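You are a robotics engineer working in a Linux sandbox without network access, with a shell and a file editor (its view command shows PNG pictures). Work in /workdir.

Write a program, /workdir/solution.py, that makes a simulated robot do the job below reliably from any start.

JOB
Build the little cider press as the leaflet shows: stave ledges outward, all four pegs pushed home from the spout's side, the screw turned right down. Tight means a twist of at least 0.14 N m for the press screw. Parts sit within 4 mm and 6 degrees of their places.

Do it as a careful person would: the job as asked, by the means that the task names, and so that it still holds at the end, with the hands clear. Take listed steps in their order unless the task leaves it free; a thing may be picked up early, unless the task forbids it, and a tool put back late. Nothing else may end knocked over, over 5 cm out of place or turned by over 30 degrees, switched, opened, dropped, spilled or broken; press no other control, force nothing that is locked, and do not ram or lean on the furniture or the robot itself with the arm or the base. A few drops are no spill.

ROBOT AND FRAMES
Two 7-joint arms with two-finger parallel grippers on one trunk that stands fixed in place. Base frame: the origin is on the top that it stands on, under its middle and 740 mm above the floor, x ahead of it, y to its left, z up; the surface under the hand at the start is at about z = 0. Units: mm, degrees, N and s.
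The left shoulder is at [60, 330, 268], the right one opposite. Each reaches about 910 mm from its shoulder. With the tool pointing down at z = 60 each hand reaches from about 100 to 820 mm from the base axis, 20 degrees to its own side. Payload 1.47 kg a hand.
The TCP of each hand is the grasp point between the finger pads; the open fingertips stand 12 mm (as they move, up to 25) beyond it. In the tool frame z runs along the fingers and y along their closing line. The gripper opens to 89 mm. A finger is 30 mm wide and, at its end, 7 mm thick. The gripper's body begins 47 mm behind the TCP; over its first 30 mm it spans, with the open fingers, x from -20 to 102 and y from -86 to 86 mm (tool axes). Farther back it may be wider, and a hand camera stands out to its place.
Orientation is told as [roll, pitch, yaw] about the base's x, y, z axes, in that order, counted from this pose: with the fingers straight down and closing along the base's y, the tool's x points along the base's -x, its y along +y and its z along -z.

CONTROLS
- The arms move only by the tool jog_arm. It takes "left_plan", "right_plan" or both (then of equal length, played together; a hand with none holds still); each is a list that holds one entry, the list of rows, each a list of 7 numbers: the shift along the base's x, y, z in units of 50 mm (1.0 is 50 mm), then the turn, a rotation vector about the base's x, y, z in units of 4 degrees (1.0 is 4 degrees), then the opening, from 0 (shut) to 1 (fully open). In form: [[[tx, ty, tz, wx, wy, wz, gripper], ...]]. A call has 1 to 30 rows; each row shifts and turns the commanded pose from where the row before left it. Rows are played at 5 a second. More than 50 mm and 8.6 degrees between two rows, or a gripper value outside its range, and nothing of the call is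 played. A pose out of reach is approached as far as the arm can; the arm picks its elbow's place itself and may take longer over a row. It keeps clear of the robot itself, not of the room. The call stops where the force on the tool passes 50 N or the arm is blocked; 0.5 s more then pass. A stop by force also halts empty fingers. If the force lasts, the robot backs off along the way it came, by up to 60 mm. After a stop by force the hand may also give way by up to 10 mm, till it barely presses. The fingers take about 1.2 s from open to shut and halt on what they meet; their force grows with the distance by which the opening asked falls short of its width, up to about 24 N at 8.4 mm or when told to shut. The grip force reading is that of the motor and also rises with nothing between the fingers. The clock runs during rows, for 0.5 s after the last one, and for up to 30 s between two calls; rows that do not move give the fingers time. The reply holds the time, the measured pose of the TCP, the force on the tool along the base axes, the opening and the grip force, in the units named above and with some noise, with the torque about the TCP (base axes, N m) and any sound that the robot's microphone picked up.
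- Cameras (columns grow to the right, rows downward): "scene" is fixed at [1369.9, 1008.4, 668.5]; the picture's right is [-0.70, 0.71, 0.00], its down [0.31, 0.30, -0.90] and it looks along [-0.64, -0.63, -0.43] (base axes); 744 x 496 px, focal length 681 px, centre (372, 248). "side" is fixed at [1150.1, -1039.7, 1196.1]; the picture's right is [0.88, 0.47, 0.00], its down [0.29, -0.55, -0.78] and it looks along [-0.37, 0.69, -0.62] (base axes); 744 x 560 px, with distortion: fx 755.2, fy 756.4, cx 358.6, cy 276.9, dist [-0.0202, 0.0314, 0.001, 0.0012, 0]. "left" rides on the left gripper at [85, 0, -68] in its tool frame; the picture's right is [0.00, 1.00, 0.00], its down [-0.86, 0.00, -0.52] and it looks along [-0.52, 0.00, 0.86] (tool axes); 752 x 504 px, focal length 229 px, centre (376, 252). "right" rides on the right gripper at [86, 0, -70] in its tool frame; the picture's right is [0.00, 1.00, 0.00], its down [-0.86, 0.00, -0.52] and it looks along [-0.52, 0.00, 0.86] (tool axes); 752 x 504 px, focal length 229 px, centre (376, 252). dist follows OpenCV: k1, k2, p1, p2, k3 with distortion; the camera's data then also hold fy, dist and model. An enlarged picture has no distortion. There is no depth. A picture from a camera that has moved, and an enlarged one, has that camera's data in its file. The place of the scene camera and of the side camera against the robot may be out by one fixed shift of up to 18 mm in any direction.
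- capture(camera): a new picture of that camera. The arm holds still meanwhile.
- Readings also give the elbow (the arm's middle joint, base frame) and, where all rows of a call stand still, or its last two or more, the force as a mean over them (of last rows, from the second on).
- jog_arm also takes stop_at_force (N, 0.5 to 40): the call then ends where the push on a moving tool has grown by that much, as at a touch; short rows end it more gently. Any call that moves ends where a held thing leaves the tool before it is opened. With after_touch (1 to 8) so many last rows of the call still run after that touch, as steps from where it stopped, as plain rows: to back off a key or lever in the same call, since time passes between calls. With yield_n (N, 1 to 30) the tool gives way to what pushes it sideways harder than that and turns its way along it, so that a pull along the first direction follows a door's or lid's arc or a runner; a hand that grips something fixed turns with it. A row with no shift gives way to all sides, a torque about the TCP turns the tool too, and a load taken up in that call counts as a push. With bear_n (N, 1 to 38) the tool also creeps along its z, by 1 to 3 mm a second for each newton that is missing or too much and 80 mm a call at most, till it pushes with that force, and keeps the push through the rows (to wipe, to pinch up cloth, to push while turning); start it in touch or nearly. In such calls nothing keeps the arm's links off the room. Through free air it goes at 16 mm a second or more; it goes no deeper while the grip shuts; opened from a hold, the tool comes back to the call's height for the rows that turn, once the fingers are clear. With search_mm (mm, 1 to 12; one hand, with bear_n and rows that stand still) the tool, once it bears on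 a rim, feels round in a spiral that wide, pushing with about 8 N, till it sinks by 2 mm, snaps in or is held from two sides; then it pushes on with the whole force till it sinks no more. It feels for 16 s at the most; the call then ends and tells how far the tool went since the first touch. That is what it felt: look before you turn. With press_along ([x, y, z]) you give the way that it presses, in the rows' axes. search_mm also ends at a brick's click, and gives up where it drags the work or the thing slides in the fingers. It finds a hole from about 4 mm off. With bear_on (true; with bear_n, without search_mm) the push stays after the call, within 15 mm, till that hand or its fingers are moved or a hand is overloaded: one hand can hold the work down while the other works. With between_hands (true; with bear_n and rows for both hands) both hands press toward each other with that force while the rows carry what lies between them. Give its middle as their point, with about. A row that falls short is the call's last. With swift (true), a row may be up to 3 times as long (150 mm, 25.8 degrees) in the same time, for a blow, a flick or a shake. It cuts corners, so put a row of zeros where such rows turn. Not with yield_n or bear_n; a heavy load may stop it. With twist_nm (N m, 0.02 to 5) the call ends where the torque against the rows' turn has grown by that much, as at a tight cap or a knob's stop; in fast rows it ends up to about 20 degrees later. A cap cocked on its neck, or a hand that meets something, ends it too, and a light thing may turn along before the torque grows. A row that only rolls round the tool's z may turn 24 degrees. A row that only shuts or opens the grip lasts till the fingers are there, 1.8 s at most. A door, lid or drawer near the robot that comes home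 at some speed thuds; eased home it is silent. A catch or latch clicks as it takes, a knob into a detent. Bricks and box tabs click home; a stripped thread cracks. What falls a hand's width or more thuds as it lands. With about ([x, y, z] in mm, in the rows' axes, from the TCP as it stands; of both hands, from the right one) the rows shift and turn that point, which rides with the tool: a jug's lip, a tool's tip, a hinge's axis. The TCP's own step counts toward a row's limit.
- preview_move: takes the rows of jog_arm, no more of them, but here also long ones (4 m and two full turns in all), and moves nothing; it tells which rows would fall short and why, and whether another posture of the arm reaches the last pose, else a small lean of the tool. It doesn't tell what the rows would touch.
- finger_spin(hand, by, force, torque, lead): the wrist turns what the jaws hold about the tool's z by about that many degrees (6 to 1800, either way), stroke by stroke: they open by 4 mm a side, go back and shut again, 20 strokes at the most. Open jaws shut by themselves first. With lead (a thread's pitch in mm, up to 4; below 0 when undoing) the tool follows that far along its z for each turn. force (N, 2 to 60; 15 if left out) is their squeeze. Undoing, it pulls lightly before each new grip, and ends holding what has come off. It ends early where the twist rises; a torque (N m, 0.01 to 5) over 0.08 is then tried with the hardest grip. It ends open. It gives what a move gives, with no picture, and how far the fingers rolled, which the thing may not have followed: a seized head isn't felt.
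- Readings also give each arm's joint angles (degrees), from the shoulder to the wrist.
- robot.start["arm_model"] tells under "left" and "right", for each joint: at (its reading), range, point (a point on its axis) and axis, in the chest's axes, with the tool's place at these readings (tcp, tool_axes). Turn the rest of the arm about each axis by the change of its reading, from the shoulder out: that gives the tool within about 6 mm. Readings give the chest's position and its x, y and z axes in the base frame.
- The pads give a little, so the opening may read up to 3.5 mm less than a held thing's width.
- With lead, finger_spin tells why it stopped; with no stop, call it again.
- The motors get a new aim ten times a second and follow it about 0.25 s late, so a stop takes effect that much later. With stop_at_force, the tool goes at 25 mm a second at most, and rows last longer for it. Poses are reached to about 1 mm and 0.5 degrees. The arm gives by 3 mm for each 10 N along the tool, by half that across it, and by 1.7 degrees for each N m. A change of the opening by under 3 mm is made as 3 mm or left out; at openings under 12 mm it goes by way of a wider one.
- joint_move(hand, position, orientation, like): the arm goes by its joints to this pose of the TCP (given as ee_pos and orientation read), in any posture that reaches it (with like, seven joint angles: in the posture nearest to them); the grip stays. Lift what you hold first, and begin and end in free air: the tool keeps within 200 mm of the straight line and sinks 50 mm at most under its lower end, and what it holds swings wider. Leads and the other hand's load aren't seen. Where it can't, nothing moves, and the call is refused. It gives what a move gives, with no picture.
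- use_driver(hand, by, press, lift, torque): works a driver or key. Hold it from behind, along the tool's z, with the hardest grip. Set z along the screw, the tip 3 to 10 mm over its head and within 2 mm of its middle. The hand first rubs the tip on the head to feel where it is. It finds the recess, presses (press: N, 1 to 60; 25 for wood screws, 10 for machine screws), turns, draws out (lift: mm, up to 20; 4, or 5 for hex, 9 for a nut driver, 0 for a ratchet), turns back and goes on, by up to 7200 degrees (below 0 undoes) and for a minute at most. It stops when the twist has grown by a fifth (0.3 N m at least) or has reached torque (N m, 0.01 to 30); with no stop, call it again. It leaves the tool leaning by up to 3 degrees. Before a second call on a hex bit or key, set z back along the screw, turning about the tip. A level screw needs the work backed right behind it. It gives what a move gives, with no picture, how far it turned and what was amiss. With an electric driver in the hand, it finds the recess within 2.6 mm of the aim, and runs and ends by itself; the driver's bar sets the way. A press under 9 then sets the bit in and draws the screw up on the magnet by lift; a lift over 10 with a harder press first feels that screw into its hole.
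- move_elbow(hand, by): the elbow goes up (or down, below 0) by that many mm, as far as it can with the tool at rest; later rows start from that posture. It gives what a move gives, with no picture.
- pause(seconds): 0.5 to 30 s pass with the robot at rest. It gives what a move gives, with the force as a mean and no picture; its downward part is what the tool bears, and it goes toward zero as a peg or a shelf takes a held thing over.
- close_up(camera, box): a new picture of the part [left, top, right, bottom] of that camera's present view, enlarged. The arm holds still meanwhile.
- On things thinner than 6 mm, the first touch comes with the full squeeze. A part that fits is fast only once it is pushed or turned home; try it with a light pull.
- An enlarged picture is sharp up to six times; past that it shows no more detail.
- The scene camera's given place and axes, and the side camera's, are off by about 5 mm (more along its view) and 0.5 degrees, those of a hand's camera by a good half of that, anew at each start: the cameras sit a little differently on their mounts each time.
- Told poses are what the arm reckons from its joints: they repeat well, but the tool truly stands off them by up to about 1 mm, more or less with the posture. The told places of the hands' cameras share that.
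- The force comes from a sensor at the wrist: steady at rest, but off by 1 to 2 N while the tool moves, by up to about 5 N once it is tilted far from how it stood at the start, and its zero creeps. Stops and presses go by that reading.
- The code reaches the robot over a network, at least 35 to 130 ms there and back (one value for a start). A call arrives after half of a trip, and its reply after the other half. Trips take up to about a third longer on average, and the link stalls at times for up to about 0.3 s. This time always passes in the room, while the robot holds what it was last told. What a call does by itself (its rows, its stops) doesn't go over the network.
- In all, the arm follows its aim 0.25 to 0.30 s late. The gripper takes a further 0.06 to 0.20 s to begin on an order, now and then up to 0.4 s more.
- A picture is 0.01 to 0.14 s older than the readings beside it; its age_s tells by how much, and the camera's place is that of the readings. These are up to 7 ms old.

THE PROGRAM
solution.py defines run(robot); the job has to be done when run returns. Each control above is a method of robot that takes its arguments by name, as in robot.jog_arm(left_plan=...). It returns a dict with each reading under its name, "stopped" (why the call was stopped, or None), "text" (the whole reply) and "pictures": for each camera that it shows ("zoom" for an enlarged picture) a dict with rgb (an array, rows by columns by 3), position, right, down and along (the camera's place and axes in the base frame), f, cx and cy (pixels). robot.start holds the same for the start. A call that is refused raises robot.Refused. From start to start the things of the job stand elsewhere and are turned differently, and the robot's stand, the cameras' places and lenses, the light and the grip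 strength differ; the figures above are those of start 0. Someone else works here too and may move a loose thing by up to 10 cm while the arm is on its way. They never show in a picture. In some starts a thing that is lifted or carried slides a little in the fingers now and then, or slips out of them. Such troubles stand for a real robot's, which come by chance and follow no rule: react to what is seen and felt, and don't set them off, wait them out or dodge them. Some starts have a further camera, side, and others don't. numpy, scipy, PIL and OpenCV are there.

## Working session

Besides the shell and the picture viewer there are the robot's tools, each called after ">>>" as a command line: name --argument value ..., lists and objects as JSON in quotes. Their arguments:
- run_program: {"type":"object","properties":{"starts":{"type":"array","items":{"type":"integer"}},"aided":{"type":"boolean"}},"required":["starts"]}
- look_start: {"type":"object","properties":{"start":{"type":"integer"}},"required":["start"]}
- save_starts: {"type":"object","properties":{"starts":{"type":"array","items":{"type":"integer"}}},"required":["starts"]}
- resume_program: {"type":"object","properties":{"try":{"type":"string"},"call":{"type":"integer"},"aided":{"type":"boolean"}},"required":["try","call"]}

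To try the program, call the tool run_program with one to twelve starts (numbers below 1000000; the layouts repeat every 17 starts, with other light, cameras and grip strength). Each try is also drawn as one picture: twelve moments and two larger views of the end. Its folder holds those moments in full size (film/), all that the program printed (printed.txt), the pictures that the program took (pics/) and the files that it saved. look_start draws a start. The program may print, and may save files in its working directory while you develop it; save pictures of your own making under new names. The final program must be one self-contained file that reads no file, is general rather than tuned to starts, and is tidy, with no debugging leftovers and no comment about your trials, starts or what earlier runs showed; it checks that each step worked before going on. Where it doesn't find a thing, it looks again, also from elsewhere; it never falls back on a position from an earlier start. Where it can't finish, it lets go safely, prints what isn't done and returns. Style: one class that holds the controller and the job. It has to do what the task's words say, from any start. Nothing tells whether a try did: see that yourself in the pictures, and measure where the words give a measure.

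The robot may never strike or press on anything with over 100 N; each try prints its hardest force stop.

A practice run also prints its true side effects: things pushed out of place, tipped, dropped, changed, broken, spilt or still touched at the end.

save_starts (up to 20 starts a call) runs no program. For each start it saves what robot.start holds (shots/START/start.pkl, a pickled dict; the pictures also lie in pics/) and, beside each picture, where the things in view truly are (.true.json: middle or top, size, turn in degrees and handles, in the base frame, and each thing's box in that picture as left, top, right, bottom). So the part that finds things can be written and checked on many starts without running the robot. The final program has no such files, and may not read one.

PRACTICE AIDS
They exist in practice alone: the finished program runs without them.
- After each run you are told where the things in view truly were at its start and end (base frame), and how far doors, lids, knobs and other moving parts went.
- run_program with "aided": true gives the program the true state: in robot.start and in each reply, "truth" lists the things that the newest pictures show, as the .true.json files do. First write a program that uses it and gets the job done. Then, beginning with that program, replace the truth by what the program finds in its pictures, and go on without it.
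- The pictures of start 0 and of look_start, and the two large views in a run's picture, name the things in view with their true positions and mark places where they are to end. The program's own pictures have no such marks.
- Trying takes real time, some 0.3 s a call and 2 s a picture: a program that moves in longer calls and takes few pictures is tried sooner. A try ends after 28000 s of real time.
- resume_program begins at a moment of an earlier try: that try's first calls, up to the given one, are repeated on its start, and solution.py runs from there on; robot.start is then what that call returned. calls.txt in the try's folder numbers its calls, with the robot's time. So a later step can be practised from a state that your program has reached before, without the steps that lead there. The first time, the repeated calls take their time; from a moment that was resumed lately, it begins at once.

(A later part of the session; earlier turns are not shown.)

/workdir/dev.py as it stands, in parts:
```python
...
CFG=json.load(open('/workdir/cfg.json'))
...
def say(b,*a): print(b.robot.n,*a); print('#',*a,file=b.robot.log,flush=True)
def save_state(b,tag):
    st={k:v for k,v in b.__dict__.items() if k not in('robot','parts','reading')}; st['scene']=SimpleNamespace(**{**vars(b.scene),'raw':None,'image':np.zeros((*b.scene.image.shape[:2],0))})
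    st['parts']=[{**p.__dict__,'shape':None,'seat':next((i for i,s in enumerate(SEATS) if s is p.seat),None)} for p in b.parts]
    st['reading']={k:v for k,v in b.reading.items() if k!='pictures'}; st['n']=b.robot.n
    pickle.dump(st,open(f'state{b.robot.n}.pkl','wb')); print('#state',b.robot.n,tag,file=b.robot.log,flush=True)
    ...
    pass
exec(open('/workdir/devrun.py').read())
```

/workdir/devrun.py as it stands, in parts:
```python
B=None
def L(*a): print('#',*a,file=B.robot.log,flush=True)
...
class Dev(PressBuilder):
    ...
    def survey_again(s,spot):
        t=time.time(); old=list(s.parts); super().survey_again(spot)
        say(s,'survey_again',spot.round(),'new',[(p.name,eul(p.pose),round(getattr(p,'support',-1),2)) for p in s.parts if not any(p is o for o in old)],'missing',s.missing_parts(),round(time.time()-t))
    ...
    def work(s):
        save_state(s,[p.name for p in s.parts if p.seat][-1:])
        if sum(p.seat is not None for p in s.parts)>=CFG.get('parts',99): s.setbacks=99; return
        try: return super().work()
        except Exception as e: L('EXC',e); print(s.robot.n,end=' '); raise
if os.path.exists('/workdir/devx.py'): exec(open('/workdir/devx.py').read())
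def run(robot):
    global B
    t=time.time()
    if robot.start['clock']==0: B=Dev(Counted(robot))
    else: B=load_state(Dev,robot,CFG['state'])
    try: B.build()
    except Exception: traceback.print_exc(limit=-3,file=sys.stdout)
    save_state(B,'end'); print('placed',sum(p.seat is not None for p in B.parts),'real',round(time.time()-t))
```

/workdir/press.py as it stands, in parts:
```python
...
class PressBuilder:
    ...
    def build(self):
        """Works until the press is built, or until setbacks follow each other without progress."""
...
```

>>> run_program --starts '[4,6,7,8,9,10,11,13,14,15]'

```text
start 4: the program ran to its end; ended at 1461 s after 808 calls; force stops 0; side effects: none; picture: runs/029_start4/film.png
truly, at the start (base frame, mm): press bed middle [463.0, 197.0, 36.0], turned 85.0 degrees; basket stave middle [615.0, -243.0, 58.0], turned -4.0 degrees; basket stave middle [619.0, -193.0, 58.0], turned -4.0 degrees; basket stave middle [623.0, -143.0, 58.0], turned -4.0 degrees; basket stave middle [627.0, -93.0, 58.0], turned -4.0 degrees; basket stave middle [631.0, -43.0, 58.0], turned -4.0 degrees; basket stave middle [543.0, -237.0, 58.0], turned -4.0 degrees; basket stave middle [547.0, -187.0, 58.0], turned -4.0 degrees; basket stave middle [551.0, -138.0, 58.0], turned -4.0 degrees; basket stave middle [555.0, -88.0, 58.0], turned -4.0 degrees; basket stave middle [559.0, -38.0, 58.0], turned -4.0 degrees; iron hoop middle [426.0, -205.0, 18.0], turned 67.0 degrees; pressing plate middle [469.0, 455.0, 62.0], turned 81.0 degrees; oak upright middle [313.0, 339.0, 101.0], turned 95.0 degrees; oak upright middle [454.0, 524.0, 44.0], turned -53.0 degrees; dark peg middle [678.0, 414.0, 6.0], turned 168.0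 degrees
truly, at the end (base frame, mm): press bed middle [463.0, 197.0, 36.0], turned 85.0 degrees; basket stave middle [404.0, 218.0, 102.0], turned 157.0 degrees; basket stave middle [417.0, 159.0, 102.0], turned -131.0 degrees; basket stave middle [401.0, 186.0, 102.0], turned -167.0 degrees; basket stave middle [499.0, 178.0, 102.0], turned -23.0 degrees; basket stave middle [486.0, 237.0, 102.0], turned 49.0 degrees; basket stave middle [478.0, 154.0, 102.0], turned -59.0 degrees; basket stave middle [447.0, 146.0, 102.0], turned -95.0 degrees; basket stave middle [502.0, 209.0, 102.0], turned 13.0 degrees; basket stave middle [456.0, 250.0, 102.0], turned 85.0 degrees; basket stave middle [425.0, 243.0, 102.0], turned 121.0 degrees; iron hoop middle [452.0, 199.0, 142.0], turned -95.0 degrees; pressing plate middle [451.0, 198.0, 120.0], turned 9.0 degrees; oak upright middle [441.0, 81.0, 123.0], turned 84.0 degrees; oak upright middle [462.0, 316.0, 123.0], turned 85.0 degrees; dark peg middle [470.0, 316.0, 210.0], turned -95.0 degrees
94 survey 415 {}
375 aside upright
390 Setback: there is no free way for the left arm.
390 aside upright
391 Setback: the left arm was held up on its way.
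391 aside upright
397 Setback: there is no free way for the left arm.
397 aside upright
398 Setback: the left arm was held up on its way.
398 aside upright
439 Setback: the upright is not where it was.
450 survey_again [226. 730.  15.] new [('upright', ([360.2, 728.8, 15.6], [-90.4, -0.5, 89.7]), np.float64(0.71))] missing {} 29
602 Setback: the fingers did not close on the peg.
643 Setback: the fingers did not close on the peg.
The press is built.
placed 20 real 1734

start 6: the program ran to its end; ended at 5550 s after 2266 calls; force stops 0; side effects: fp left tipped; fp left on the floor; fp stave2 on the floor; fp stave3 on the floor; fp stave4 on the floor; fp stave6 on the floor; picture: runs/029_start6/film.png
truly, at the start (base frame, mm): press bed middle [475.0, 188.0, 36.0], turned 90.0 degrees; basket stave middle [615.0, -228.0, 58.0], turned 5.0 degrees; basket stave middle [611.0, -178.0, 58.0], turned 5.0 degrees; basket stave middle [607.0, -128.0, 58.0], turned 5.0 degrees; basket stave middle [603.0, -78.0, 58.0], turned 5.0 degrees; basket stave middle [599.0, -28.0, 58.0], turned 5.0 degrees; basket stave middle [543.0, -234.0, 58.0], turned 5.0 degrees; basket stave middle [539.0, -184.0, 58.0], turned 5.0 degrees; basket stave middle [535.0, -134.0, 58.0], turned 5.0 degrees; basket stave middle [531.0, -84.0, 58.0], turned 5.0 degrees; basket stave middle [527.0, -34.0, 58.0], turned 5.0 degrees; iron hoop middle [432.0, -197.0, 18.0], turned 95.0 degrees; pressing plate middle [482.0, 456.0, 62.0], turned 88.0 degrees; oak upright middle [415.0, 367.0, 24.0], turned -77.0 degrees; oak upright middle [289.0, 389.0, 101.0], turned 138.0 degrees; dark peg middle [579.0, 393.0, 22.0], turned 88.0 degrees
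truly, at the end (base frame, mm): press bed middle [475.0, 188.0, 36.0], turned 90.0 degrees; basket stave middle [414.0, 204.0, 102.0], turned 162.0 degrees; basket stave middle [433.0, 146.0, 102.0], turned -126.0 degrees; basket stave middle [618.0, -865.0, -734.0], turned 15.0 degrees; basket stave middle [402.0, -901.0, -734.0], turned -59.0 degrees; basket stave middle [357.0, -699.0, -733.0], turned 138.0 degrees; basket stave middle [494.0, 146.0, 102.0], turned -54.0 degrees; basket stave middle [676.0, -921.0, -734.0], turned -144.0 degrees; basket stave middle [438.0, -659.0, -734.0], turned 103.0 degrees; basket stave middle [369.0, -567.0, -728.0], turned -127.0 degrees; basket stave middle [347.0, -618.0, -734.0], turned 92.0 degrees; iron hoop middle [587.0, -811.0, -726.0], turned -122.0 degrees; pressing plate middle [482.0, 456.0, 62.0], turned 88.0 degrees; oak upright middle [415.0, 367.0, 24.0], turned -77.0 degrees; oak upright middle [289.0, 389.0, 101.0], turned 138.0 degrees; dark peg middle [579.0, 393.0, 22.0], turned 88.0 degrees
hoop': 1, 'screw': 1} 29
2032 survey_again [300. 230.   0.] new [('stave', ([200.5, 84.9, 30.4], [-53.6, 1.8, -28.7]), np.float64(0.37))] missing {'stave': 2, 'hoop': 1, 'screw': 1} 33
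2043 survey_again [480. 220.   0.] new [] missing {'stave': 2, 'hoop': 1, 'screw': 1} 30
2054 survey_again [620. 130.   0.] new [('stave', ([416.0, 169.8, 67.2], [-163.1, 0.0, -0.0]), -1)] missing {'stave': 1, 'hoop': 1, 'screw': 1} 28
2065 survey_again [290. -50.   0.] new [] missing {'stave': 2, 'hoop': 1, 'screw': 1} 27
2076 survey_again [300. -60.   0.] new [] missing {'stave': 2, 'hoop': 1, 'screw': 1} 26
2089 survey_again [ 520. -130.    0.] new [] missing {'stave': 2, 'hoop': 1, 'screw': 1} 29
2100 survey_again [ 640. -120.    0.] new [] missing {'stave': 2, 'hoop': 1, 'screw': 1} 27
2111 survey_again [ 400. -330.    0.] new [] missing {'stave': 2, 'hoop': 1, 'screw': 1} 27
2111 Setback: a stave was not found.
2124 survey_again [220.  97.  72.] new [('stave', ([236.2, -159.9, 37.0], [-6.0, -4.1, -28.9]), np.float64(0.42))] missing {'stave': 3, 'hoop': 1, 'screw': 1} 31
2135 survey_again [300. 230.   0.] new [] missing {'stave': 4, 'hoop': 1, 'screw': 1} 35
2146 survey_again [290. -50.   0.] new [('stave', ([226.3, -138.3, 24.7], [-7.9, 7.2, -13.1]), np.float64(0.42))] missing {'stave': 4, 'hoop': 1, 'screw': 1} 38
2157 survey_again [300. -60.   0.] new [] missing {'stave': 4, 'hoop': 1, 'screw': 1} 34
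2168 survey_again [480. 220.   0.] new [('stave', ([390.4, 395.1, 22.4], [-5.3, 5.4, -77.9]), np.float64(0.37))] missing {'stave': 3, 'hoop': 1, 'screw': 1} 38
2181 survey_again [ 520. -130.    0.] new [] missing {'stave': 3, 'hoop': 1, 'screw': 1} 38
2194 survey_again [620. 130.   0.] new [] missing {'stave': 3, 'hoop': 1, 'screw': 1} 36
2205 survey_again [320. 500.   0.] new [] missing {'stave': 4, 'hoop': 1, 'screw': 1} 32
2218 survey_again [ 400. -330.    0.] new [] missing {'stave': 4, 'hoop': 1, 'screw': 1} 29
2229 survey_again [ 640. -120.    0.] new [] missing {'stave': 4, 'hoop': 1, 'screw': 1} 32
2242 survey_again [560. 480.   0.] new [('stave', ([413.7, 174.7, 66.0], [-160.4, 0.0, -0.0]), -1)] missing {'stave': 3, 'hoop': 1, 'screw': 1} 35
2253 survey_again [230. 700.   0.] new [] missing {'stave': 3, 'hoop': 1, 'screw': 1} 36
2264 survey_again [480. 720.   0.] new [] missing {'stave': 3, 'hoop': 1, 'screw': 1} 34
2264 Setback: a stave was not found.
Not done: staves, hoop, pressing plate, uprights, lower pegs, crossbeam, upper pegs, screw.
placed 3 real 7064

start 7: the program ran to its end; ended at 1372 s after 760 calls; force stops 0; side effects: none; picture: runs/029_start7/film.png
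truly, at the start (base frame, mm): press bed middle [445.0, 173.0, 36.0], turned 90.0 degrees; basket stave middle [608.0, -244.0, 58.0], turned -5.0 degrees; basket stave middle [613.0, -195.0, 58.0], turned -5.0 degrees; basket stave middle [617.0, -145.0, 58.0], turned -5.0 degrees; basket stave middle [621.0, -95.0, 58.0], turned -5.0 degrees; basket stave middle [625.0, -45.0, 58.0], turned -5.0 degrees; basket stave middle [537.0, -238.0, 58.0], turned -5.0 degrees; basket stave middle [541.0, -189.0, 58.0], turned -5.0 degrees; basket stave middle [545.0, -139.0, 58.0], turned -5.0 degrees; basket stave middle [549.0, -89.0, 58.0], turned -5.0 degrees; basket stave middle [553.0, -39.0, 58.0], turned -5.0 degrees; iron hoop middle [433.0, -185.0, 18.0], turned 85.0 degrees; pressing plate middle [474.0, 499.0, 62.0], turned -18.0 degrees; oak upright middle [324.0, 421.0, 101.0], turned -128.0 degrees; oak upright middle [291.0, 531.0, 101.0], turned -54.0 degrees; dark peg middle [679.0, 389.0, 10.0], turned -87.0 degrees
truly, at the end (base frame, mm): press bed middle [445.0, 173.0, 36.0], turned 90.0 degrees; basket stave middle [384.0, 189.0, 102.0], turned 162.0 degrees; basket stave middle [403.0, 131.0, 102.0], turned -126.0 degrees; basket stave middle [384.0, 157.0, 102.0], turned -162.0 degrees; basket stave middle [483.0, 157.0, 102.0], turned -18.0 degrees; basket stave middle [483.0, 189.0, 102.0], turned 18.0 degrees; basket stave middle [464.0, 132.0, 102.0], turned -54.0 degrees; basket stave middle [434.0, 121.0, 102.0], turned -90.0 degrees; basket stave middle [433.0, 225.0, 102.0], turned 90.0 degrees; basket stave middle [403.0, 215.0, 102.0], turned 126.0 degrees; basket stave middle [464.0, 215.0, 102.0], turned 54.0 degrees; iron hoop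 middle [433.0, 173.0, 142.0], turned -90.0 degrees; pressing plate middle [434.0, 173.0, 120.0], turned -162.0 degrees; oak upright middle [433.0, 291.0, 123.0], turned 90.0 degrees; oak upright middle [433.0, 55.0, 123.0], turned -90.0 degrees; dark peg middle [441.0, 54.0, 210.0], turned 90.0 degrees
93 survey 506 {'upright': 1}
384 survey_again [480. 220.   0.] new [] missing {'upright': 1} 40
395 survey_again [560. 480.   0.] new [] missing {'upright': 1} 38
406 survey_again [320. 500.   0.] new [('upright', ([291.2, 530.2, 1.8], [-53.8, -0.1, -0.0]), np.float64(0.57))] missing {} 24
453 aside peg
The press is built.
placed 20 real 1702

start 8: the program ran to its end; ended at 1417 s after 768 calls; force stops 0; side effects: none; picture: runs/029_start8/film.png
truly, at the start (base frame, mm): press bed middle [487.0, 198.0, 36.0], turned 89.0 degrees; basket stave middle [611.0, -234.0, 58.0], turned -1.0 degrees; basket stave middle [612.0, -184.0, 58.0], turned -1.0 degrees; basket stave middle [613.0, -134.0, 58.0], turned -1.0 degrees; basket stave middle [614.0, -84.0, 58.0], turned -1.0 degrees; basket stave middle [614.0, -34.0, 58.0], turned -1.0 degrees; basket stave middle [539.0, -233.0, 58.0], turned -1.0 degrees; basket stave middle [540.0, -183.0, 58.0], turned -1.0 degrees; basket stave middle [541.0, -133.0, 58.0], turned -1.0 degrees; basket stave middle [542.0, -83.0, 58.0], turned -1.0 degrees; basket stave middle [542.0, -33.0, 58.0], turned -1.0 degrees; iron hoop middle [432.0, -187.0, 18.0], turned 89.0 degrees; pressing plate middle [485.0, 455.0, 62.0], turned 90.0 degrees; oak upright middle [328.0, 560.0, 101.0], turned 134.0 degrees; oak upright middle [439.0, 563.0, 25.0], turned -113.0 degrees; dark peg middle [584.0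, 395.0, 22.0], turned 90.0 degrees
truly, at the end (base frame, mm): press bed middle [487.0, 198.0, 36.0], turned 89.0 degrees; basket stave middle [426.0, 215.0, 102.0], turned 161.0 degrees; basket stave middle [444.0, 157.0, 102.0], turned -127.0 degrees; basket stave middle [474.0, 147.0, 102.0], turned -91.0 degrees; basket stave middle [525.0, 214.0, 102.0], turned 17.0 degrees; basket stave middle [524.0, 181.0, 102.0], turned -19.0 degrees; basket stave middle [426.0, 183.0, 102.0], turned -163.0 degrees; basket stave middle [505.0, 156.0, 102.0], turned -55.0 degrees; basket stave middle [476.0, 250.0, 102.0], turned 89.0 degrees; basket stave middle [506.0, 240.0, 102.0], turned 53.0 degrees; basket stave middle [446.0, 240.0, 102.0], turned 125.0 degrees; iron hoop middle [476.0, 198.0, 142.0], turned -91.0 degrees; pressing plate middle [476.0, 199.0, 120.0], turned 45.0 degrees; oak upright middle [473.0, 81.0, 123.0], turned 89.0 degrees; oak upright middle [478.0, 316.0, 123.0], turned 89.0 degrees; dark peg middle [485.0, 317.0, 210.0], turned 89.0 degrees
92 survey 442 {}
545 Setback: the peg is not where it was.
556 survey_again [585. 431.  22.] new [('peg', ([603.1, 426.7, 19.3], [-127.5, 83.9, 52.2]), np.float64(0.64))] missing {} 19
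593 Setback: the peg is not where it was.
604 survey_again [586. 389.  22.] new [('peg', ([603.5, 384.5, 18.3], [-160.1, 85.9, 19.5]), np.float64(0.61))] missing {} 19
The press is built.
placed 20 real 1718

start 9: the program ran to its end; ended at 1399 s after 757 calls; force stops 0; side effects: none; picture: runs/029_start9/film.png
truly, at the start (base frame, mm): press bed middle [498.0, 198.0, 36.0], turned 90.0 degrees; basket stave middle [618.0, -243.0, 58.0], turned 5.0 degrees; basket stave middle [614.0, -193.0, 58.0], turned 5.0 degrees; basket stave middle [609.0, -144.0, 58.0], turned 5.0 degrees; basket stave middle [605.0, -94.0, 58.0], turned 5.0 degrees; basket stave middle [601.0, -44.0, 58.0], turned 5.0 degrees; basket stave middle [546.0, -249.0, 58.0], turned 5.0 degrees; basket stave middle [542.0, -200.0, 58.0], turned 5.0 degrees; basket stave middle [538.0, -150.0, 58.0], turned 5.0 degrees; basket stave middle [533.0, -100.0, 58.0], turned 5.0 degrees; basket stave middle [529.0, -50.0, 58.0], turned 5.0 degrees; iron hoop middle [435.0, -214.0, 18.0], turned 95.0 degrees; pressing plate middle [499.0, 463.0, 62.0], turned 90.0 degrees; oak upright middle [342.0, 384.0, 21.0], turned -153.0 degrees; oak upright middle [303.0, 525.0, 101.0], turned 101.0 degrees; dark peg middle [629.0, 380.0, 15.0], turned -143.0 degrees
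truly, at the end (base frame, mm): press bed middle [498.0, 198.0, 36.0], turned 90.0 degrees; basket stave middle [438.0, 182.0, 102.0], turned -162.0 degrees; basket stave middle [487.0, 146.0, 102.0], turned -90.0 degrees; basket stave middle [456.0, 156.0, 102.0], turned -126.0 degrees; basket stave middle [536.0, 214.0, 102.0], turned 18.0 degrees; basket stave middle [536.0, 181.0, 102.0], turned -18.0 degrees; basket stave middle [438.0, 214.0, 102.0], turned 162.0 degrees; basket stave middle [518.0, 156.0, 102.0], turned -55.0 degrees; basket stave middle [487.0, 249.0, 102.0], turned 90.0 degrees; basket stave middle [517.0, 239.0, 102.0], turned 54.0 degrees; basket stave middle [457.0, 240.0, 102.0], turned 126.0 degrees; iron hoop middle [487.0, 197.0, 142.0], turned -90.0 degrees; pressing plate middle [487.0, 198.0, 120.0], turned 140.0 degrees; oak upright middle [487.0, 316.0, 123.0], turned -91.0 degrees; oak upright middle [486.0, 79.0, 123.0], turned 90.0 degrees; dark peg middle [495.0, 315.0, 210.0], turned -90.0 degrees
93 survey 477 {}
440 aside peg
The press is built.
placed 20 real 1701

start 10: the program ran to its end; ended at 1526 s after 907 calls; force stops 0; side effects: none; picture: runs/029_start10/film.png
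truly, at the start (base frame, mm): press bed middle [487.0, 182.0, 36.0], turned 90.0 degrees; basket stave middle [602.0, -242.0, 58.0], turned -6.0 degrees; basket stave middle [607.0, -193.0, 58.0], turned -6.0 degrees; basket stave middle [612.0, -143.0, 58.0], turned -6.0 degrees; basket stave middle [617.0, -93.0, 58.0], turned -6.0 degrees; basket stave middle [623.0, -43.0, 58.0], turned -6.0 degrees; basket stave middle [530.0, -235.0, 58.0], turned -6.0 degrees; basket stave middle [536.0, -185.0, 58.0], turned -6.0 degrees; basket stave middle [541.0, -135.0, 58.0], turned -6.0 degrees; basket stave middle [546.0, -86.0, 58.0], turned -6.0 degrees; basket stave middle [551.0, -36.0, 58.0], turned -6.0 degrees; iron hoop middle [428.0, -179.0, 18.0], turned 84.0 degrees; pressing plate middle [485.0, 455.0, 62.0], turned 90.0 degrees; oak upright middle [320.0, 440.0, 101.0], turned -152.0 degrees; oak upright middle [314.0, 570.0, 101.0], turned 144.0 degrees; dark peg middle [661.0, 378.0, 13.0], turned -119.0 degrees
truly, at the end (base frame, mm): press bed middle [487.0, 182.0, 36.0], turned 90.0 degrees; basket stave middle [426.0, 198.0, 102.0], turned 163.0 degrees; basket stave middle [446.0, 140.0, 102.0], turned -126.0 degrees; basket stave middle [427.0, 165.0, 102.0], turned -161.0 degrees; basket stave middle [445.0, 224.0, 102.0], turned 127.0 degrees; basket stave middle [525.0, 197.0, 102.0], turned 18.0 degrees; basket stave middle [506.0, 140.0, 102.0], turned -53.0 degrees; basket stave middle [475.0, 130.0, 102.0], turned -90.0 degrees; basket stave middle [525.0, 165.0, 102.0], turned -18.0 degrees; basket stave middle [506.0, 224.0, 102.0], turned 54.0 degrees; basket stave middle [475.0, 233.0, 102.0], turned 90.0 degrees; iron hoop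 middle [476.0, 181.0, 142.0], turned -90.0 degrees; pressing plate middle [475.0, 181.0, 120.0], turned 8.0 degrees; oak upright middle [475.0, 299.0, 123.0], turned -90.0 degrees; oak upright middle [476.0, 64.0, 123.0], turned 90.0 degrees; dark peg middle [661.0, 378.0, 13.0], turned -119.0 degrees
. -50.   0.] new [] missing {'peg': 1} 27
639 survey_again [ 520. -130.    0.] new [] missing {'peg': 1} 33
650 survey_again [ 640. -120.    0.] new [] missing {'peg': 1} 24
661 survey_again [ 400. -330.    0.] new [('peg', ([283.2, -66.2, 23.5], [-96.8, 66.1, -7.9]), np.float64(0.45))] missing {} 16
661 aside peg
661 Setback: the peg cannot be gripped.
672 survey_again [284. -82.  30.] new [] missing {'peg': 1} 25
683 survey_again [300. -60.   0.] new [] missing {'peg': 1} 24
694 survey_again [290. -50.   0.] new [] missing {'peg': 1} 22
705 survey_again [ 520. -130.    0.] new [] missing {'peg': 1} 24
716 survey_again [ 400. -330.    0.] new [] missing {'peg': 1} 22
729 survey_again [300. 230.   0.] new [] missing {'peg': 1} 24
740 survey_again [ 640. -120.    0.] new [('peg', ([305.5, -56.6, 5.8], [176.5, 69.5, -94.2]), np.float64(0.47))] missing {} 16
740 aside peg
740 Setback: the peg cannot be gripped.
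751 survey_again [306. -74.   5.] new [] missing {'peg': 1} 25
762 survey_again [300. -60.   0.] new [] missing {'peg': 1} 22
773 survey_again [290. -50.   0.] new [] missing {'peg': 1} 21
786 survey_again [ 520. -130.    0.] new [('peg', ([309.5, -126.6, 10.2], [136.9, 83.8, -139.4]), np.float64(0.39))] missing {} 25
786 aside peg
786 Setback: the peg cannot be gripped.
797 survey_again [ 311. -143.    9.] new [('peg', ([524.9, -189.3, 10.3], [-77.9, 86.7, -161.6]), np.float64(0.36))] missing {} 17
802 Setback: the peg is not where it was.
813 survey_again [ 527. -173.    5.] new [('peg', ([414.4, -63.3, 21.4], [-22.1, 46.2, -2.3]), np.float64(0.42))] missing {} 19
813 aside screw
813 Setback: the screw cannot be gripped.
813 aside peg
818 Setback: the peg is not where it was.
829 survey_again [421. -65.  31.] new [('screw', ([443.5, -42.5, 113.3], [-94.8, -1.4, -1.3]), np.float64(0.66))] missing {'peg': 1} 28
840 survey_again [ 520. -130.    0.] new [] missing {'peg': 1} 24
851 survey_again [300. -60.   0.] new [] missing {'peg': 1} 23
862 survey_again [290. -50.   0.] new [] missing {'peg': 1} 24
873 survey_again [ 640. -120.    0.] new [] missing {'peg': 1} 23
884 survey_again [ 400. -330.    0.] new [('peg', ([525.9, -168.4, 16.1], [-65.0, 83.1, -148.1]), np.float64(0.37))] missing {} 15
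889 Setback: the peg is not where it was.
900 survey_again [ 529. -155.   13.] new [('peg', ([526.0, -219.8, 21.9], [-127.3, 80.5, 144.2]), np.float64(0.37))] missing {} 20
905 Setback: the peg is not where it was.
Not done: upper pegs, screw.
placed 17 real 2100

start 11: the program ran to its end; ended at 3118 s after 2081 calls; force stops 0; side effects: none; picture: runs/029_start11/film.png
truly, at the start (base frame, mm): press bed middle [502.0, 182.0, 36.0], turned 92.0 degrees; basket stave middle [597.0, -231.0, 58.0], turned -2.0 degrees; basket stave middle [598.0, -181.0, 58.0], turned -2.0 degrees; basket stave middle [600.0, -131.0, 58.0], turned -2.0 degrees; basket stave middle [601.0, -81.0, 58.0], turned -2.0 degrees; basket stave middle [603.0, -31.0, 58.0], turned -2.0 degrees; basket stave middle [525.0, -229.0, 58.0], turned -2.0 degrees; basket stave middle [526.0, -179.0, 58.0], turned -2.0 degrees; basket stave middle [528.0, -129.0, 58.0], turned -2.0 degrees; basket stave middle [529.0, -79.0, 58.0], turned -2.0 degrees; basket stave middle [531.0, -29.0, 58.0], turned -2.0 degrees; iron hoop middle [418.0, -181.0, 18.0], turned 88.0 degrees; pressing plate middle [453.0, 406.0, 62.0], turned -73.0 degrees; oak upright middle [304.0, 418.0, 101.0], turned -31.0 degrees; oak upright middle [238.0, 591.0, 18.0], turned -151.0 degrees; dark peg middle [584.0, 395.0, 22.0], turned 90.0 degrees
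truly, at the end (base frame, mm): press bed middle [502.0, 182.0, 36.0], turned 92.0 degrees; basket stave middle [441.0, 196.0, 102.0], turned 164.0 degrees; basket stave middle [462.0, 138.0, 102.0], turned -124.0 degrees; basket stave middle [493.0, 130.0, 102.0], turned -88.0 degrees; basket stave middle [523.0, 141.0, 102.0], turned -52.0 degrees; basket stave middle [489.0, 234.0, 102.0], turned 93.0 degrees; basket stave middle [443.0, 163.0, 102.0], turned -160.0 degrees; basket stave middle [459.0, 222.0, 102.0], turned 128.0 degrees; basket stave middle [540.0, 200.0, 102.0], turned 20.0 degrees; basket stave middle [541.0, 168.0, 102.0], turned -16.0 degrees; basket stave middle [520.0, 225.0, 102.0], turned 57.0 degrees; iron hoop middle [492.0, 181.0, 142.0], turned -87.0 degrees; pressing plate middle [492.0, 181.0, 120.0], turned 5.0 degrees; oak upright middle [619.0, 9.0, 77.0], turned -114.0 degrees; oak upright middle [487.0, 299.0, 123.0], turned 92.0 degrees; dark peg middle [584.0, 395.0, 22.0], turned 90.0 degrees
as.
338 survey_again [236.  -5.  80.] new [] missing {'stave': 1} 52
349 survey_again [290. -50.   0.] new [] missing {'stave': 1} 55
360 survey_again [300. -60.   0.] new [('stave', ([280.7, 30.4, 41.0], [-0.7, 6.0, -96.3]), np.float64(0.43))] missing {} 35
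360 aside stave
360 Setback: the stave cannot be gripped.
371 survey_again [281.  78.  36.] new [] missing {'stave': 1} 46
382 survey_again [290. -50.   0.] new [('stave', ([316.8, -128.1, 11.2], [-6.4, 63.0, -94.7]), np.float64(0.44))] missing {} 43
382 aside stave
382 Setback: the stave cannot be gripped.
393 survey_again [319. -80.   9.] new [('stave', ([322.6, 1.2, 1.7], [-97.7, 89.7, -5.8]), np.float64(0.43))] missing {} 41
393 aside stave
393 Setback: the stave cannot be gripped.
404 survey_again [321. -47.   2.] new [('stave', ([318.4, -102.6, 10.0], [-9.0, 72.6, -98.6]), np.float64(0.45))] missing {} 29
404 aside stave
404 Setback: the stave cannot be gripped.
415 survey_again [319. -55.   8.] new [] missing {'stave': 1} 53
426 survey_again [300. -60.   0.] new [] missing {'stave': 1} 42
437 survey_again [290. -50.   0.] new [] missing {'stave': 1} 37
450 survey_again [ 520. -130.    0.] new [('stave', ([531.5, -48.1, 14.5], [30.7, 88.6, 122.7]), np.float64(0.59))] missing {} 24
450 aside stave
466 Setback: the stave slipped out of the right hand.
478 survey_again [583.  56. 168.] new [('stave', ([584.6, -44.5, 39.2], [10.0, -2.6, 22.8]), np.float64(0.65)), ('hoop', ([405.0, -281.7, -1.9], [84.9, 0.7, -0.0]), np.float64(0.64)), ('screw', ([457.8, 20.8, 157.0], [-96.9, 0.7, -0.8]), np.float64(0.4))] missing {} 45
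478 aside stave
710 Setback: the upright did not go into its place.
815 Setback: the upright did not go into its place.
920 Setback: the upright did not go into its place.
1025 Setback: the upright did not go into its place.
1130 Setback: the upright did not go into its place.
1235 Setback: the upright did not go into its place.
1340 Setback: the upright did not go into its place.
1445 Setback: the upright did not go into its place.
1550 Setback: the upright did not go into its place.
1655 Setback: the upright did not go into its place.
1760 Setback: the upright did not go into its place.
1865 Setback: the upright did not go into its place.
1970 Setback: the upright did not go into its place.
2075 Setback: the upright did not go into its place.
2075 aside upright
Setback: there is no room for the upright.
Not done: uprights, lower pegs, crossbeam, upper pegs, screw.
placed 13 real 4554

start 13: the program ran to its end; ended at 1638 s after 704 calls; force stops 0; side effects: none; picture: runs/029_start13/film.png
truly, at the start (base frame, mm): press bed middle [487.0, 182.0, 36.0], turned 94.0 degrees; basket stave middle [602.0, -223.0, 58.0], turned 1.0 degrees; basket stave middle [601.0, -173.0, 58.0], turned 1.0 degrees; basket stave middle [600.0, -123.0, 58.0], turned 1.0 degrees; basket stave middle [599.0, -73.0, 58.0], turned 1.0 degrees; basket stave middle [598.0, -23.0, 58.0], turned 1.0 degrees; basket stave middle [530.0, -224.0, 58.0], turned 1.0 degrees; basket stave middle [529.0, -174.0, 58.0], turned 1.0 degrees; basket stave middle [528.0, -124.0, 58.0], turned 1.0 degrees; basket stave middle [527.0, -74.0, 58.0], turned 1.0 degrees; basket stave middle [526.0, -24.0, 58.0], turned 1.0 degrees; iron hoop middle [421.0, -181.0, 18.0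], turned 91.0 degrees; pressing plate middle [485.0, 455.0, 62.0], turned 90.0 degrees; oak upright middle [416.0, 313.0, 59.0], turned -176.0 degrees; oak upright middle [325.0, 349.0, 101.0], turned 128.0 degrees; dark peg middle [583.0, 395.0, 22.0], turned 90.0 degrees
truly, at the end (base frame, mm): press bed middle [487.0, 182.0, 36.0], turned 94.0 degrees; basket stave middle [425.0, 193.0, 102.0], turned 165.0 degrees; basket stave middle [449.0, 137.0, 102.0], turned -122.0 degrees; basket stave middle [472.0, 232.0, 102.0], turned 94.0 degrees; basket stave middle [479.0, 129.0, 102.0], turned -86.0 degrees; basket stave middle [524.0, 200.0, 102.0], turned 21.0 degrees; basket stave middle [509.0, 141.0, 102.0], turned -50.0 degrees; basket stave middle [428.0, 161.0, 102.0], turned -158.0 degrees; basket stave middle [443.0, 221.0, 102.0], turned 129.0 degrees; basket stave middle [526.0, 168.0, 102.0], turned -14.0 degrees; basket stave middle [504.0, 224.0, 102.0], turned 57.0 degrees; iron hoop middle [477.0, 180.0, 142.0], turned 94.0 degrees; pressing plate middle [477.0, 180.0, 120.0], turned 58.0 degrees; oak upright middle [486.0, 63.0, 123.0], turned -86.0 degrees; oak upright middle [372.0, 75.0, 52.0], turned 2.0 degrees; dark peg middle [583.0, 395.0, 22.0], turned 90.0 degrees
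-0.5, 2.7]), np.float64(0.44))] missing {'upright': 1} 22
405 aside stave
411 Setback: the stave is not where it was.
423 survey_again [245.  -1.  78.] new [] missing {'upright': 1, 'stave': 1} 42
434 survey_again [290. -50.   0.] new [] missing {'upright': 1, 'stave': 1} 35
445 survey_again [300. -60.   0.] new [('upright', ([327.7, -350.7, 15.9], [90.3, 0.8, 89.6]), np.float64(0.59)), ('stave', ([318.0, -38.0, 6.4], [41.7, 85.9, 130.7]), np.float64(0.5))] missing {} 23
445 aside stave
445 Setback: the stave cannot be gripped.
456 survey_again [319. -86.   4.] new [('stave', ([319.7, -144.5, 3.4], [108.3, 85.4, 17.2]), np.float64(0.49))] missing {} 18
456 aside stave
456 Setback: the stave cannot be gripped.
469 survey_again [319. -97.   7.] new [] missing {'stave': 1} 29
480 survey_again [300. -60.   0.] new [] missing {'stave': 1} 21
491 survey_again [290. -50.   0.] new [] missing {'stave': 1} 23
502 survey_again [ 520. -130.    0.] new [('stave', ([530.1, -188.3, 14.6], [-22.6, 88.2, -113.1]), np.float64(0.54))] missing {} 16
502 aside stave
524 Setback: the stave slipped out of the right hand.
536 survey_again [ 530. -108.  147.] new [('stave', ([601.8, -121.4, 27.7], [71.2, -88.5, -68.5]), np.float64(0.68)), ('screw', ([422.9, -44.5, 100.1], [92.2, 3.9, 97.0]), np.float64(0.52))] missing {} 17
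536 aside stave
545 Setback: the fingers did not close on the stave.
545 aside stave
698 survey_again [476. 182.   2.] new [] missing {} 14
698 Setback: the bed is not where it was.
698 aside upright
698 Setback: there is no room for the upright.
698 aside upright
698 Setback: there is no room for the upright.
698 aside upright
698 Setback: there is no room for the upright.
698 aside upright
698 Setback: there is no room for the upright.
698 aside upright
698 Setback: there is no room for the upright.
698 aside upright
698 Setback: there is no room for the upright.
698 aside upright
698 Setback: there is no room for the upright.
698 aside upright
698 Setback: there is no room for the upright.
698 aside upright
698 Setback: there is no room for the upright.
698 aside upright
698 Setback: there is no room for the upright.
698 aside upright
698 Setback: there is no room for the upright.
698 aside upright
698 Setback: there is no room for the upright.
698 aside upright
698 Setback: there is no room for the upright.
698 aside upright
Setback: there is no room for the upright.
Not done: staves, uprights, lower pegs, crossbeam, upper pegs, screw.
placed 12 real 2986

start 14: the program ran to its end; ended at 1437 s after 778 calls; force stops 0; side effects: none; picture: runs/029_start14/film.png
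truly, at the start (base frame, mm): press bed middle [494.0, 176.0, 36.0], turned 88.0 degrees; basket stave middle [609.0, -236.0, 58.0], turned -1.0 degrees; basket stave middle [610.0, -186.0, 58.0], turned -1.0 degrees; basket stave middle [611.0, -136.0, 58.0], turned -1.0 degrees; basket stave middle [612.0, -86.0, 58.0], turned -1.0 degrees; basket stave middle [613.0, -36.0, 58.0], turned -1.0 degrees; basket stave middle [537.0, -235.0, 58.0], turned -1.0 degrees; basket stave middle [538.0, -185.0, 58.0], turned -1.0 degrees; basket stave middle [539.0, -135.0, 58.0], turned -1.0 degrees; basket stave middle [540.0, -85.0, 58.0], turned -1.0 degrees; basket stave middle [541.0, -35.0, 58.0], turned -1.0 degrees; iron hoop middle [430.0, -188.0, 18.0], turned 89.0 degrees; pressing plate middle [474.0, 481.0, 62.0], turned -154.0 degrees; oak upright middle [285.0, 372.0, 101.0], turned -14.0 degrees; oak upright middle [472.0, 405.0, 28.0], turned 94.0 degrees; dark peg middle [583.0, 395.0, 22.0], turned 90.0 degrees
truly, at the end (base frame, mm): press bed middle [494.0, 176.0, 36.0], turned 88.0 degrees; basket stave middle [435.0, 195.0, 102.0], turned 160.0 degrees; basket stave middle [450.0, 136.0, 102.0], turned -128.0 degrees; basket stave middle [433.0, 162.0, 102.0], turned -164.0 degrees; basket stave middle [454.0, 220.0, 102.0], turned 124.0 degrees; basket stave middle [532.0, 159.0, 102.0], turned -21.0 degrees; basket stave middle [512.0, 133.0, 102.0], turned -56.0 degrees; basket stave middle [480.0, 125.0, 102.0], turned -92.0 degrees; basket stave middle [533.0, 191.0, 102.0], turned 16.0 degrees; basket stave middle [515.0, 217.0, 102.0], turned 52.0 degrees; basket stave middle [485.0, 228.0, 102.0], turned 88.0 degrees; iron hoop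 middle [484.0, 176.0, 142.0], turned -92.0 degrees; pressing plate middle [483.0, 175.0, 120.0], turned 33.0 degrees; oak upright middle [488.0, 294.0, 123.0], turned 87.0 degrees; oak upright middle [478.0, 58.0, 123.0], turned -93.0 degrees; dark peg middle [495.0, 294.0, 210.0], turned 88.0 degrees
92 survey 435 {}
359 aside upright
389 Setback: the plate slipped out of the left hand.
401 survey_again [474. 480. 146.] new [('plate', ([474.3, 480.6, 11.1], [-74.9, 0.0, 0.0]), np.float64(0.59))] missing {} 19
The press is built.
placed 20 real 1729

start 15: the program ran to its end; ended at 1370 s after 796 calls; force stops 0; side effects: none; picture: runs/029_start15/film.png
truly, at the start (base frame, mm): press bed middle [486.0, 190.0, 36.0], turned 90.0 degrees; basket stave middle [601.0, -213.0, 58.0], turned 2.0 degrees; basket stave middle [599.0, -163.0, 58.0], turned 2.0 degrees; basket stave middle [598.0, -113.0, 58.0], turned 2.0 degrees; basket stave middle [597.0, -63.0, 58.0], turned 2.0 degrees; basket stave middle [595.0, -13.0, 58.0], turned 2.0 degrees; basket stave middle [529.0, -215.0, 58.0], turned 2.0 degrees; basket stave middle [527.0, -165.0, 58.0], turned 2.0 degrees; basket stave middle [526.0, -115.0, 58.0], turned 2.0 degrees; basket stave middle [525.0, -65.0, 58.0], turned 2.0 degrees; basket stave middle [523.0, -15.0, 58.0], turned 2.0 degrees; iron hoop middle [420.0, -173.0, 18.0], turned 92.0 degrees; pressing plate middle [474.0, 439.0, 62.0], turned -163.0 degrees; oak upright middle [260.0, 600.0, 16.0], turned 58.0 degrees; oak upright middle [328.0, 367.0, 21.0], turned -124.0 degrees; dark peg middle [634.0, 396.0, 17.0], turned -81.0 degrees
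truly, at the end (base frame, mm): press bed middle [486.0, 190.0, 36.0], turned 90.0 degrees; basket stave middle [425.0, 206.0, 102.0], turned 162.0 degrees; basket stave middle [444.0, 148.0, 102.0], turned -126.0 degrees; basket stave middle [425.0, 174.0, 102.0], turned -162.0 degrees; basket stave middle [523.0, 206.0, 102.0], turned 18.0 degrees; basket stave middle [523.0, 174.0, 102.0], turned -18.0 degrees; basket stave middle [505.0, 148.0, 102.0], turned -54.0 degrees; basket stave middle [474.0, 138.0, 102.0], turned -90.0 degrees; basket stave middle [474.0, 242.0, 102.0], turned 90.0 degrees; basket stave middle [505.0, 232.0, 102.0], turned 54.0 degrees; basket stave middle [444.0, 232.0, 102.0], turned 126.0 degrees; iron hoop middle [474.0, 191.0, 142.0], turned -90.0 degrees; pressing plate middle [474.0, 190.0, 120.0], turned 60.0 degrees; oak upright middle [474.0, 308.0, 123.0], turned -90.0 degrees; oak upright middle [474.0, 72.0, 123.0], turned -90.0 degrees; dark peg middle [482.0, 308.0, 210.0], turned 90.0 degrees
92 survey 418 {}
395 aside upright
408 Setback: the upright slipped out of the right hand.
422 survey_again [323. 362. 253.] new [('upright', ([367.1, 259.3, 17.4], [29.4, -85.0, -90.3]), np.float64(0.55))] missing {} 35
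611 aside peg
The press is built.
placed 20 real 1616
```

```bash
cd /workdir; python3 - <<'EOF'
s=open('/workdir/devrun.py').read()
s=s.replace("""        if sum(p.seat is not None for p in s.parts)>=CFG.get('parts',99): s.setbacks=99; return
""","""        if sum(p.seat is not None for p in s.parts)>=CFG.get('parts',99) or s.robot.n-s.n0>CFG.get('calls',1100) or s.setbacks>CFG.get('setbacks',6): s.setbacks=99; return
""")
s=s.replace("L('EXC',e); print(s.robot.n,end=' '); raise","L('EXC',e); raise")
s=s.replace("        t=time.time(); old=list(s.parts)","        if s.robot.n-s.n0>CFG.get('calls',1100): raise RuntimeError('out of calls')\n        t=time.time(); old=list(s.parts)")
s=s.replace("    try: B.build()\n","    B.n0=B.robot.n\n    try: B.build()\n")
s=s.replace("save_state(B,'end'); print(","save_state(B,'end'); _print('; '.join(SAID)[-420:]); _print(")
s=s.replace("B=None\n","B=None; SAID=[]; _print=print\ndef print(*a,**k):\n    if k.get('file'): return _print(*a,**k)\n    SAID.append(f'{B.robot.n} '+' '.join(map(str,a)).replace('Setback: ','').replace('the ','').replace('is not where it was.','gone').replace('fingers did not close on','missed').replace('slipped out of','slipped'))\ndef say(b,*a): L(b.robot.n,*a)\n",1)
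open('/workdir/devrun.py','w').write(s)
EOF
grep "^#" runs/029_start6/log.txt | grep -v "found\|#state\|fit guide" | sed 's/np.float64//g' | cut -c1-175 | awk '/EXC/{n++} n<5' | tail -32
```

```text
# inspect stave ([614.9, -242.6, 14.5], [-33.1, 88.9, -127.4]) right grip ([-20.9, 0.0, 15.0], [0.0, 90.0, 0.0]) 27
#  fit inspect stave [-2.24 -0.48  2.16 -0.16 -0.23  6.21] s0.48/0.55
# put stave right cost 17.1 ([598.0, -350.0, 5.5], [180.0, 90.0, 0.0])
# EXC the stave slipped out of the right hand
# survey_again [ 590. -337.   72.] new [] missing {'stave': 4, 'hoop': 1} 42
# survey_again [ 400. -330.    0.] new [('stave', ([243.9, -101.4, 73.9], [0.1, 25.6, -142.5]), (0.47))] missing {'stave': 3, 'hoop': 1} 83
# survey_again [ 520. -130.    0.] new [] missing {'stave': 6, 'hoop': 1, 'screw': 1} 140
# survey_again [ 640. -120.    0.] new [] missing {'stave': 6, 'hoop': 1, 'screw': 1} 120
# survey_again [300. -60.   0.] new [('stave', ([261.2, 19.3, 31.4], [176.7, -2.8, 90.3]), (0.47)), ('stave', ([190.3, 18.6, 42.5], [2.1, 16.0, 13.7]), (0.4)), ('stave', ([224
# survey_again [290. -50.   0.] new [] missing {'stave': 2, 'hoop': 1, 'screw': 1} 72
# survey_again [620. 130.   0.] new [] missing {'stave': 2, 'hoop': 1, 'screw': 1} 90
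# survey_again [480. 220.   0.] new [] missing {'stave': 2, 'hoop': 1, 'screw': 1} 71
# survey_again [300. 230.   0.] new [('stave', ([205.8, -68.0, 36.4], [-25.6, 5.9, -41.8]), (0.4))] missing {'stave': 2, 'hoop': 1, 'screw': 1} 65
# survey_again [560. 480.   0.] new [('stave', ([394.1, 401.4, 27.2], [178.9, 1.9, 91.9]), (0.37))] missing {'stave': 1, 'hoop': 1, 'screw': 1} 53
# survey_again [320. 500.   0.] new [] missing {'stave': 1, 'hoop': 1, 'screw': 1} 50
# survey_again [480. 720.   0.] new [('stave', ([442.0, 900.7, 161.0], [112.0, -36.9, 173.1]), (0.49))] missing {'hoop': 1, 'screw': 1} 37
# aside stave
# EXC the stave cannot be gripped
# survey_again [437. 929. 123.] new [] missing {'stave': 1, 'hoop': 1, 'screw': 1} 60
# survey_again [480. 720.   0.] new [('stave', ([438.4, 901.4, 155.4], [-79.3, 38.5, -179.5]), (0.46))] missing {'hoop': 1, 'screw': 1} 39
# aside stave
# EXC the stave cannot be gripped
# survey_again [433. 931. 118.] new [] missing {'stave': 1, 'hoop': 1, 'screw': 1} 33
# survey_again [480. 720.   0.] new [] missing {'stave': 1, 'hoop': 1, 'screw': 1} 54
# survey_again [230. 700.   0.] new [] missing {'stave': 2, 'hoop': 1, 'screw': 1} 63
# survey_again [320. 500.   0.] new [] missing {'stave': 2, 'hoop': 1, 'screw': 1} 51
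# survey_again [560. 480.   0.] new [('stave', ([392.4, 385.9, 25.0], [179.1, 1.7, 92.9]), (0.46))] missing {'stave': 1, 'hoop': 1, 'screw': 1} 46
# survey_again [480. 220.   0.] new [] missing {'stave': 1, 'hoop': 1, 'screw': 1} 47
# survey_again [300. 230.   0.] new [] missing {'stave': 1, 'hoop': 1, 'screw': 1} 38
# survey_again [620. 130.   0.] new [('stave', ([415.9, 169.7, 67.2], [-163.3, 0.0, 0.0]), -1)] missing {'hoop': 1, 'screw': 1} 27
# inspect stave ([415.9, 169.7, 67.2], [-163.3, 0.0, 0.0]) left grip ([0.0, 0.0, 91.0], [90.0, 0.0, 180.0]) 11
#  fit inspect stave [ -1.48   0.7   -1.71  -0.     0.03 170.34] s0.39/0.36
```

View /workdir/runs/029_start6/film.png

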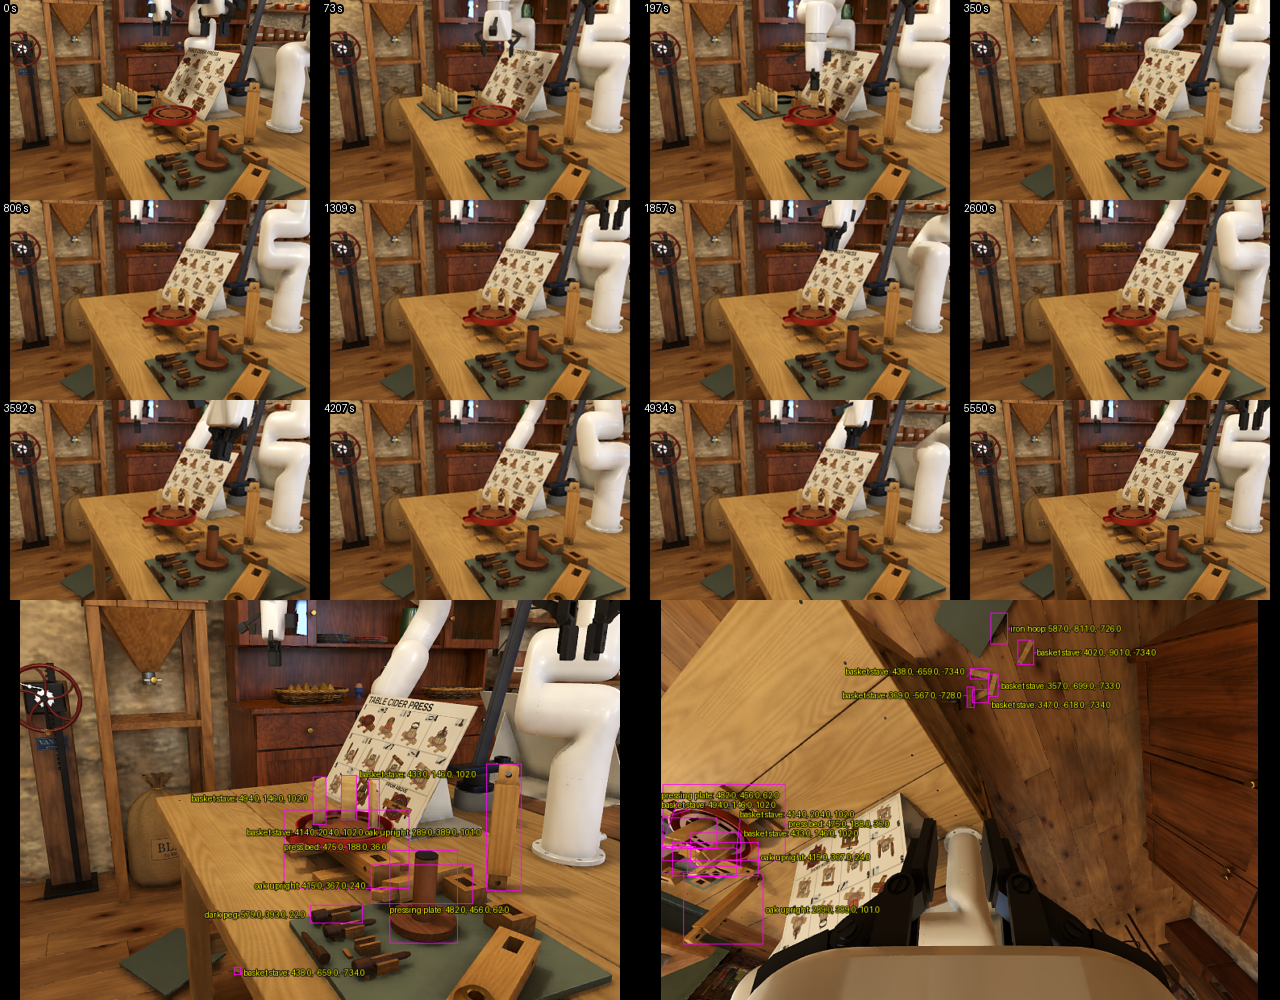

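```bash
cd /workdir && grep -n "^#" runs/029_start6/log.txt | grep -v "found\|fit guide" | sed 's/np.float64//g' | cut -c1-215 | awk '/EXC/{n++} n<2' | tail -22
```

```text
126:#  enter True [-0.26  0.17  0.19 -0.    0.13  0.08]
129:#  fit sits stave [-0.04 -0.44  0.08 -0.2  -0.17 -0.19] s0.74/0.61
130:#  sits True short 0.3
131:#state 138 ['stave']
132:# inspect stave ([542.1, -235.1, 9.4], [4.8, 0.1, 0.0]) right grip ([0.0, 0.0, 91.0], [90.0, 0.0, 180.0]) 11
136:#  fit inspect stave [-0.17  1.78  1.1  -0.08  0.04 -0.83] s0.56/0.67
141:# put stave right cost 0.8 [6]
146:#  fit held stave [-0.51 -0.15  0.09  0.09  0.01  0.02] s0.70/0.59 2s
151:#  enter True [0.1  0.72 0.13 0.12 0.12 0.17]
154:#  fit sits stave [-0.38 -0.37  0.32 -0.1  -0.12  0.53] s0.75/0.66
155:#  sits True short 0.5
156:#state 161 ['stave']
157:# inspect stave ([606.4, -128.1, 12.6], [3.8, -0.1, 0.0]) right grip ([0.0, 0.0, 91.0], [90.0, 0.0, 180.0]) 11
161:#  fit inspect stave [-0.18  1.09 -1.25  0.01  0.05  2.16] s0.56/0.66
166:# EXC the stave slipped out of the right hand
168:#state 171 ['stave']
175:# survey_again [ 606. -127.  143.] new [('stave', ([614.9, -242.6, 14.5], [-33.1, 88.9, -127.4]), (0.57))] missing {} 17
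176:#state 182 ['stave']
177:# aside stave
178:# inspect stave ([614.9, -242.6, 14.5], [-33.1, 88.9, -127.4]) right grip ([-20.9, 0.0, 15.0], [0.0, 90.0, 0.0]) 27
182:#  fit inspect stave [-2.24 -0.48  2.16 -0.16 -0.23  6.21] s0.48/0.55
187:# put stave right cost 17.1 ([598.0, -350.0, 5.5], [180.0, 90.0, 0.0])
```

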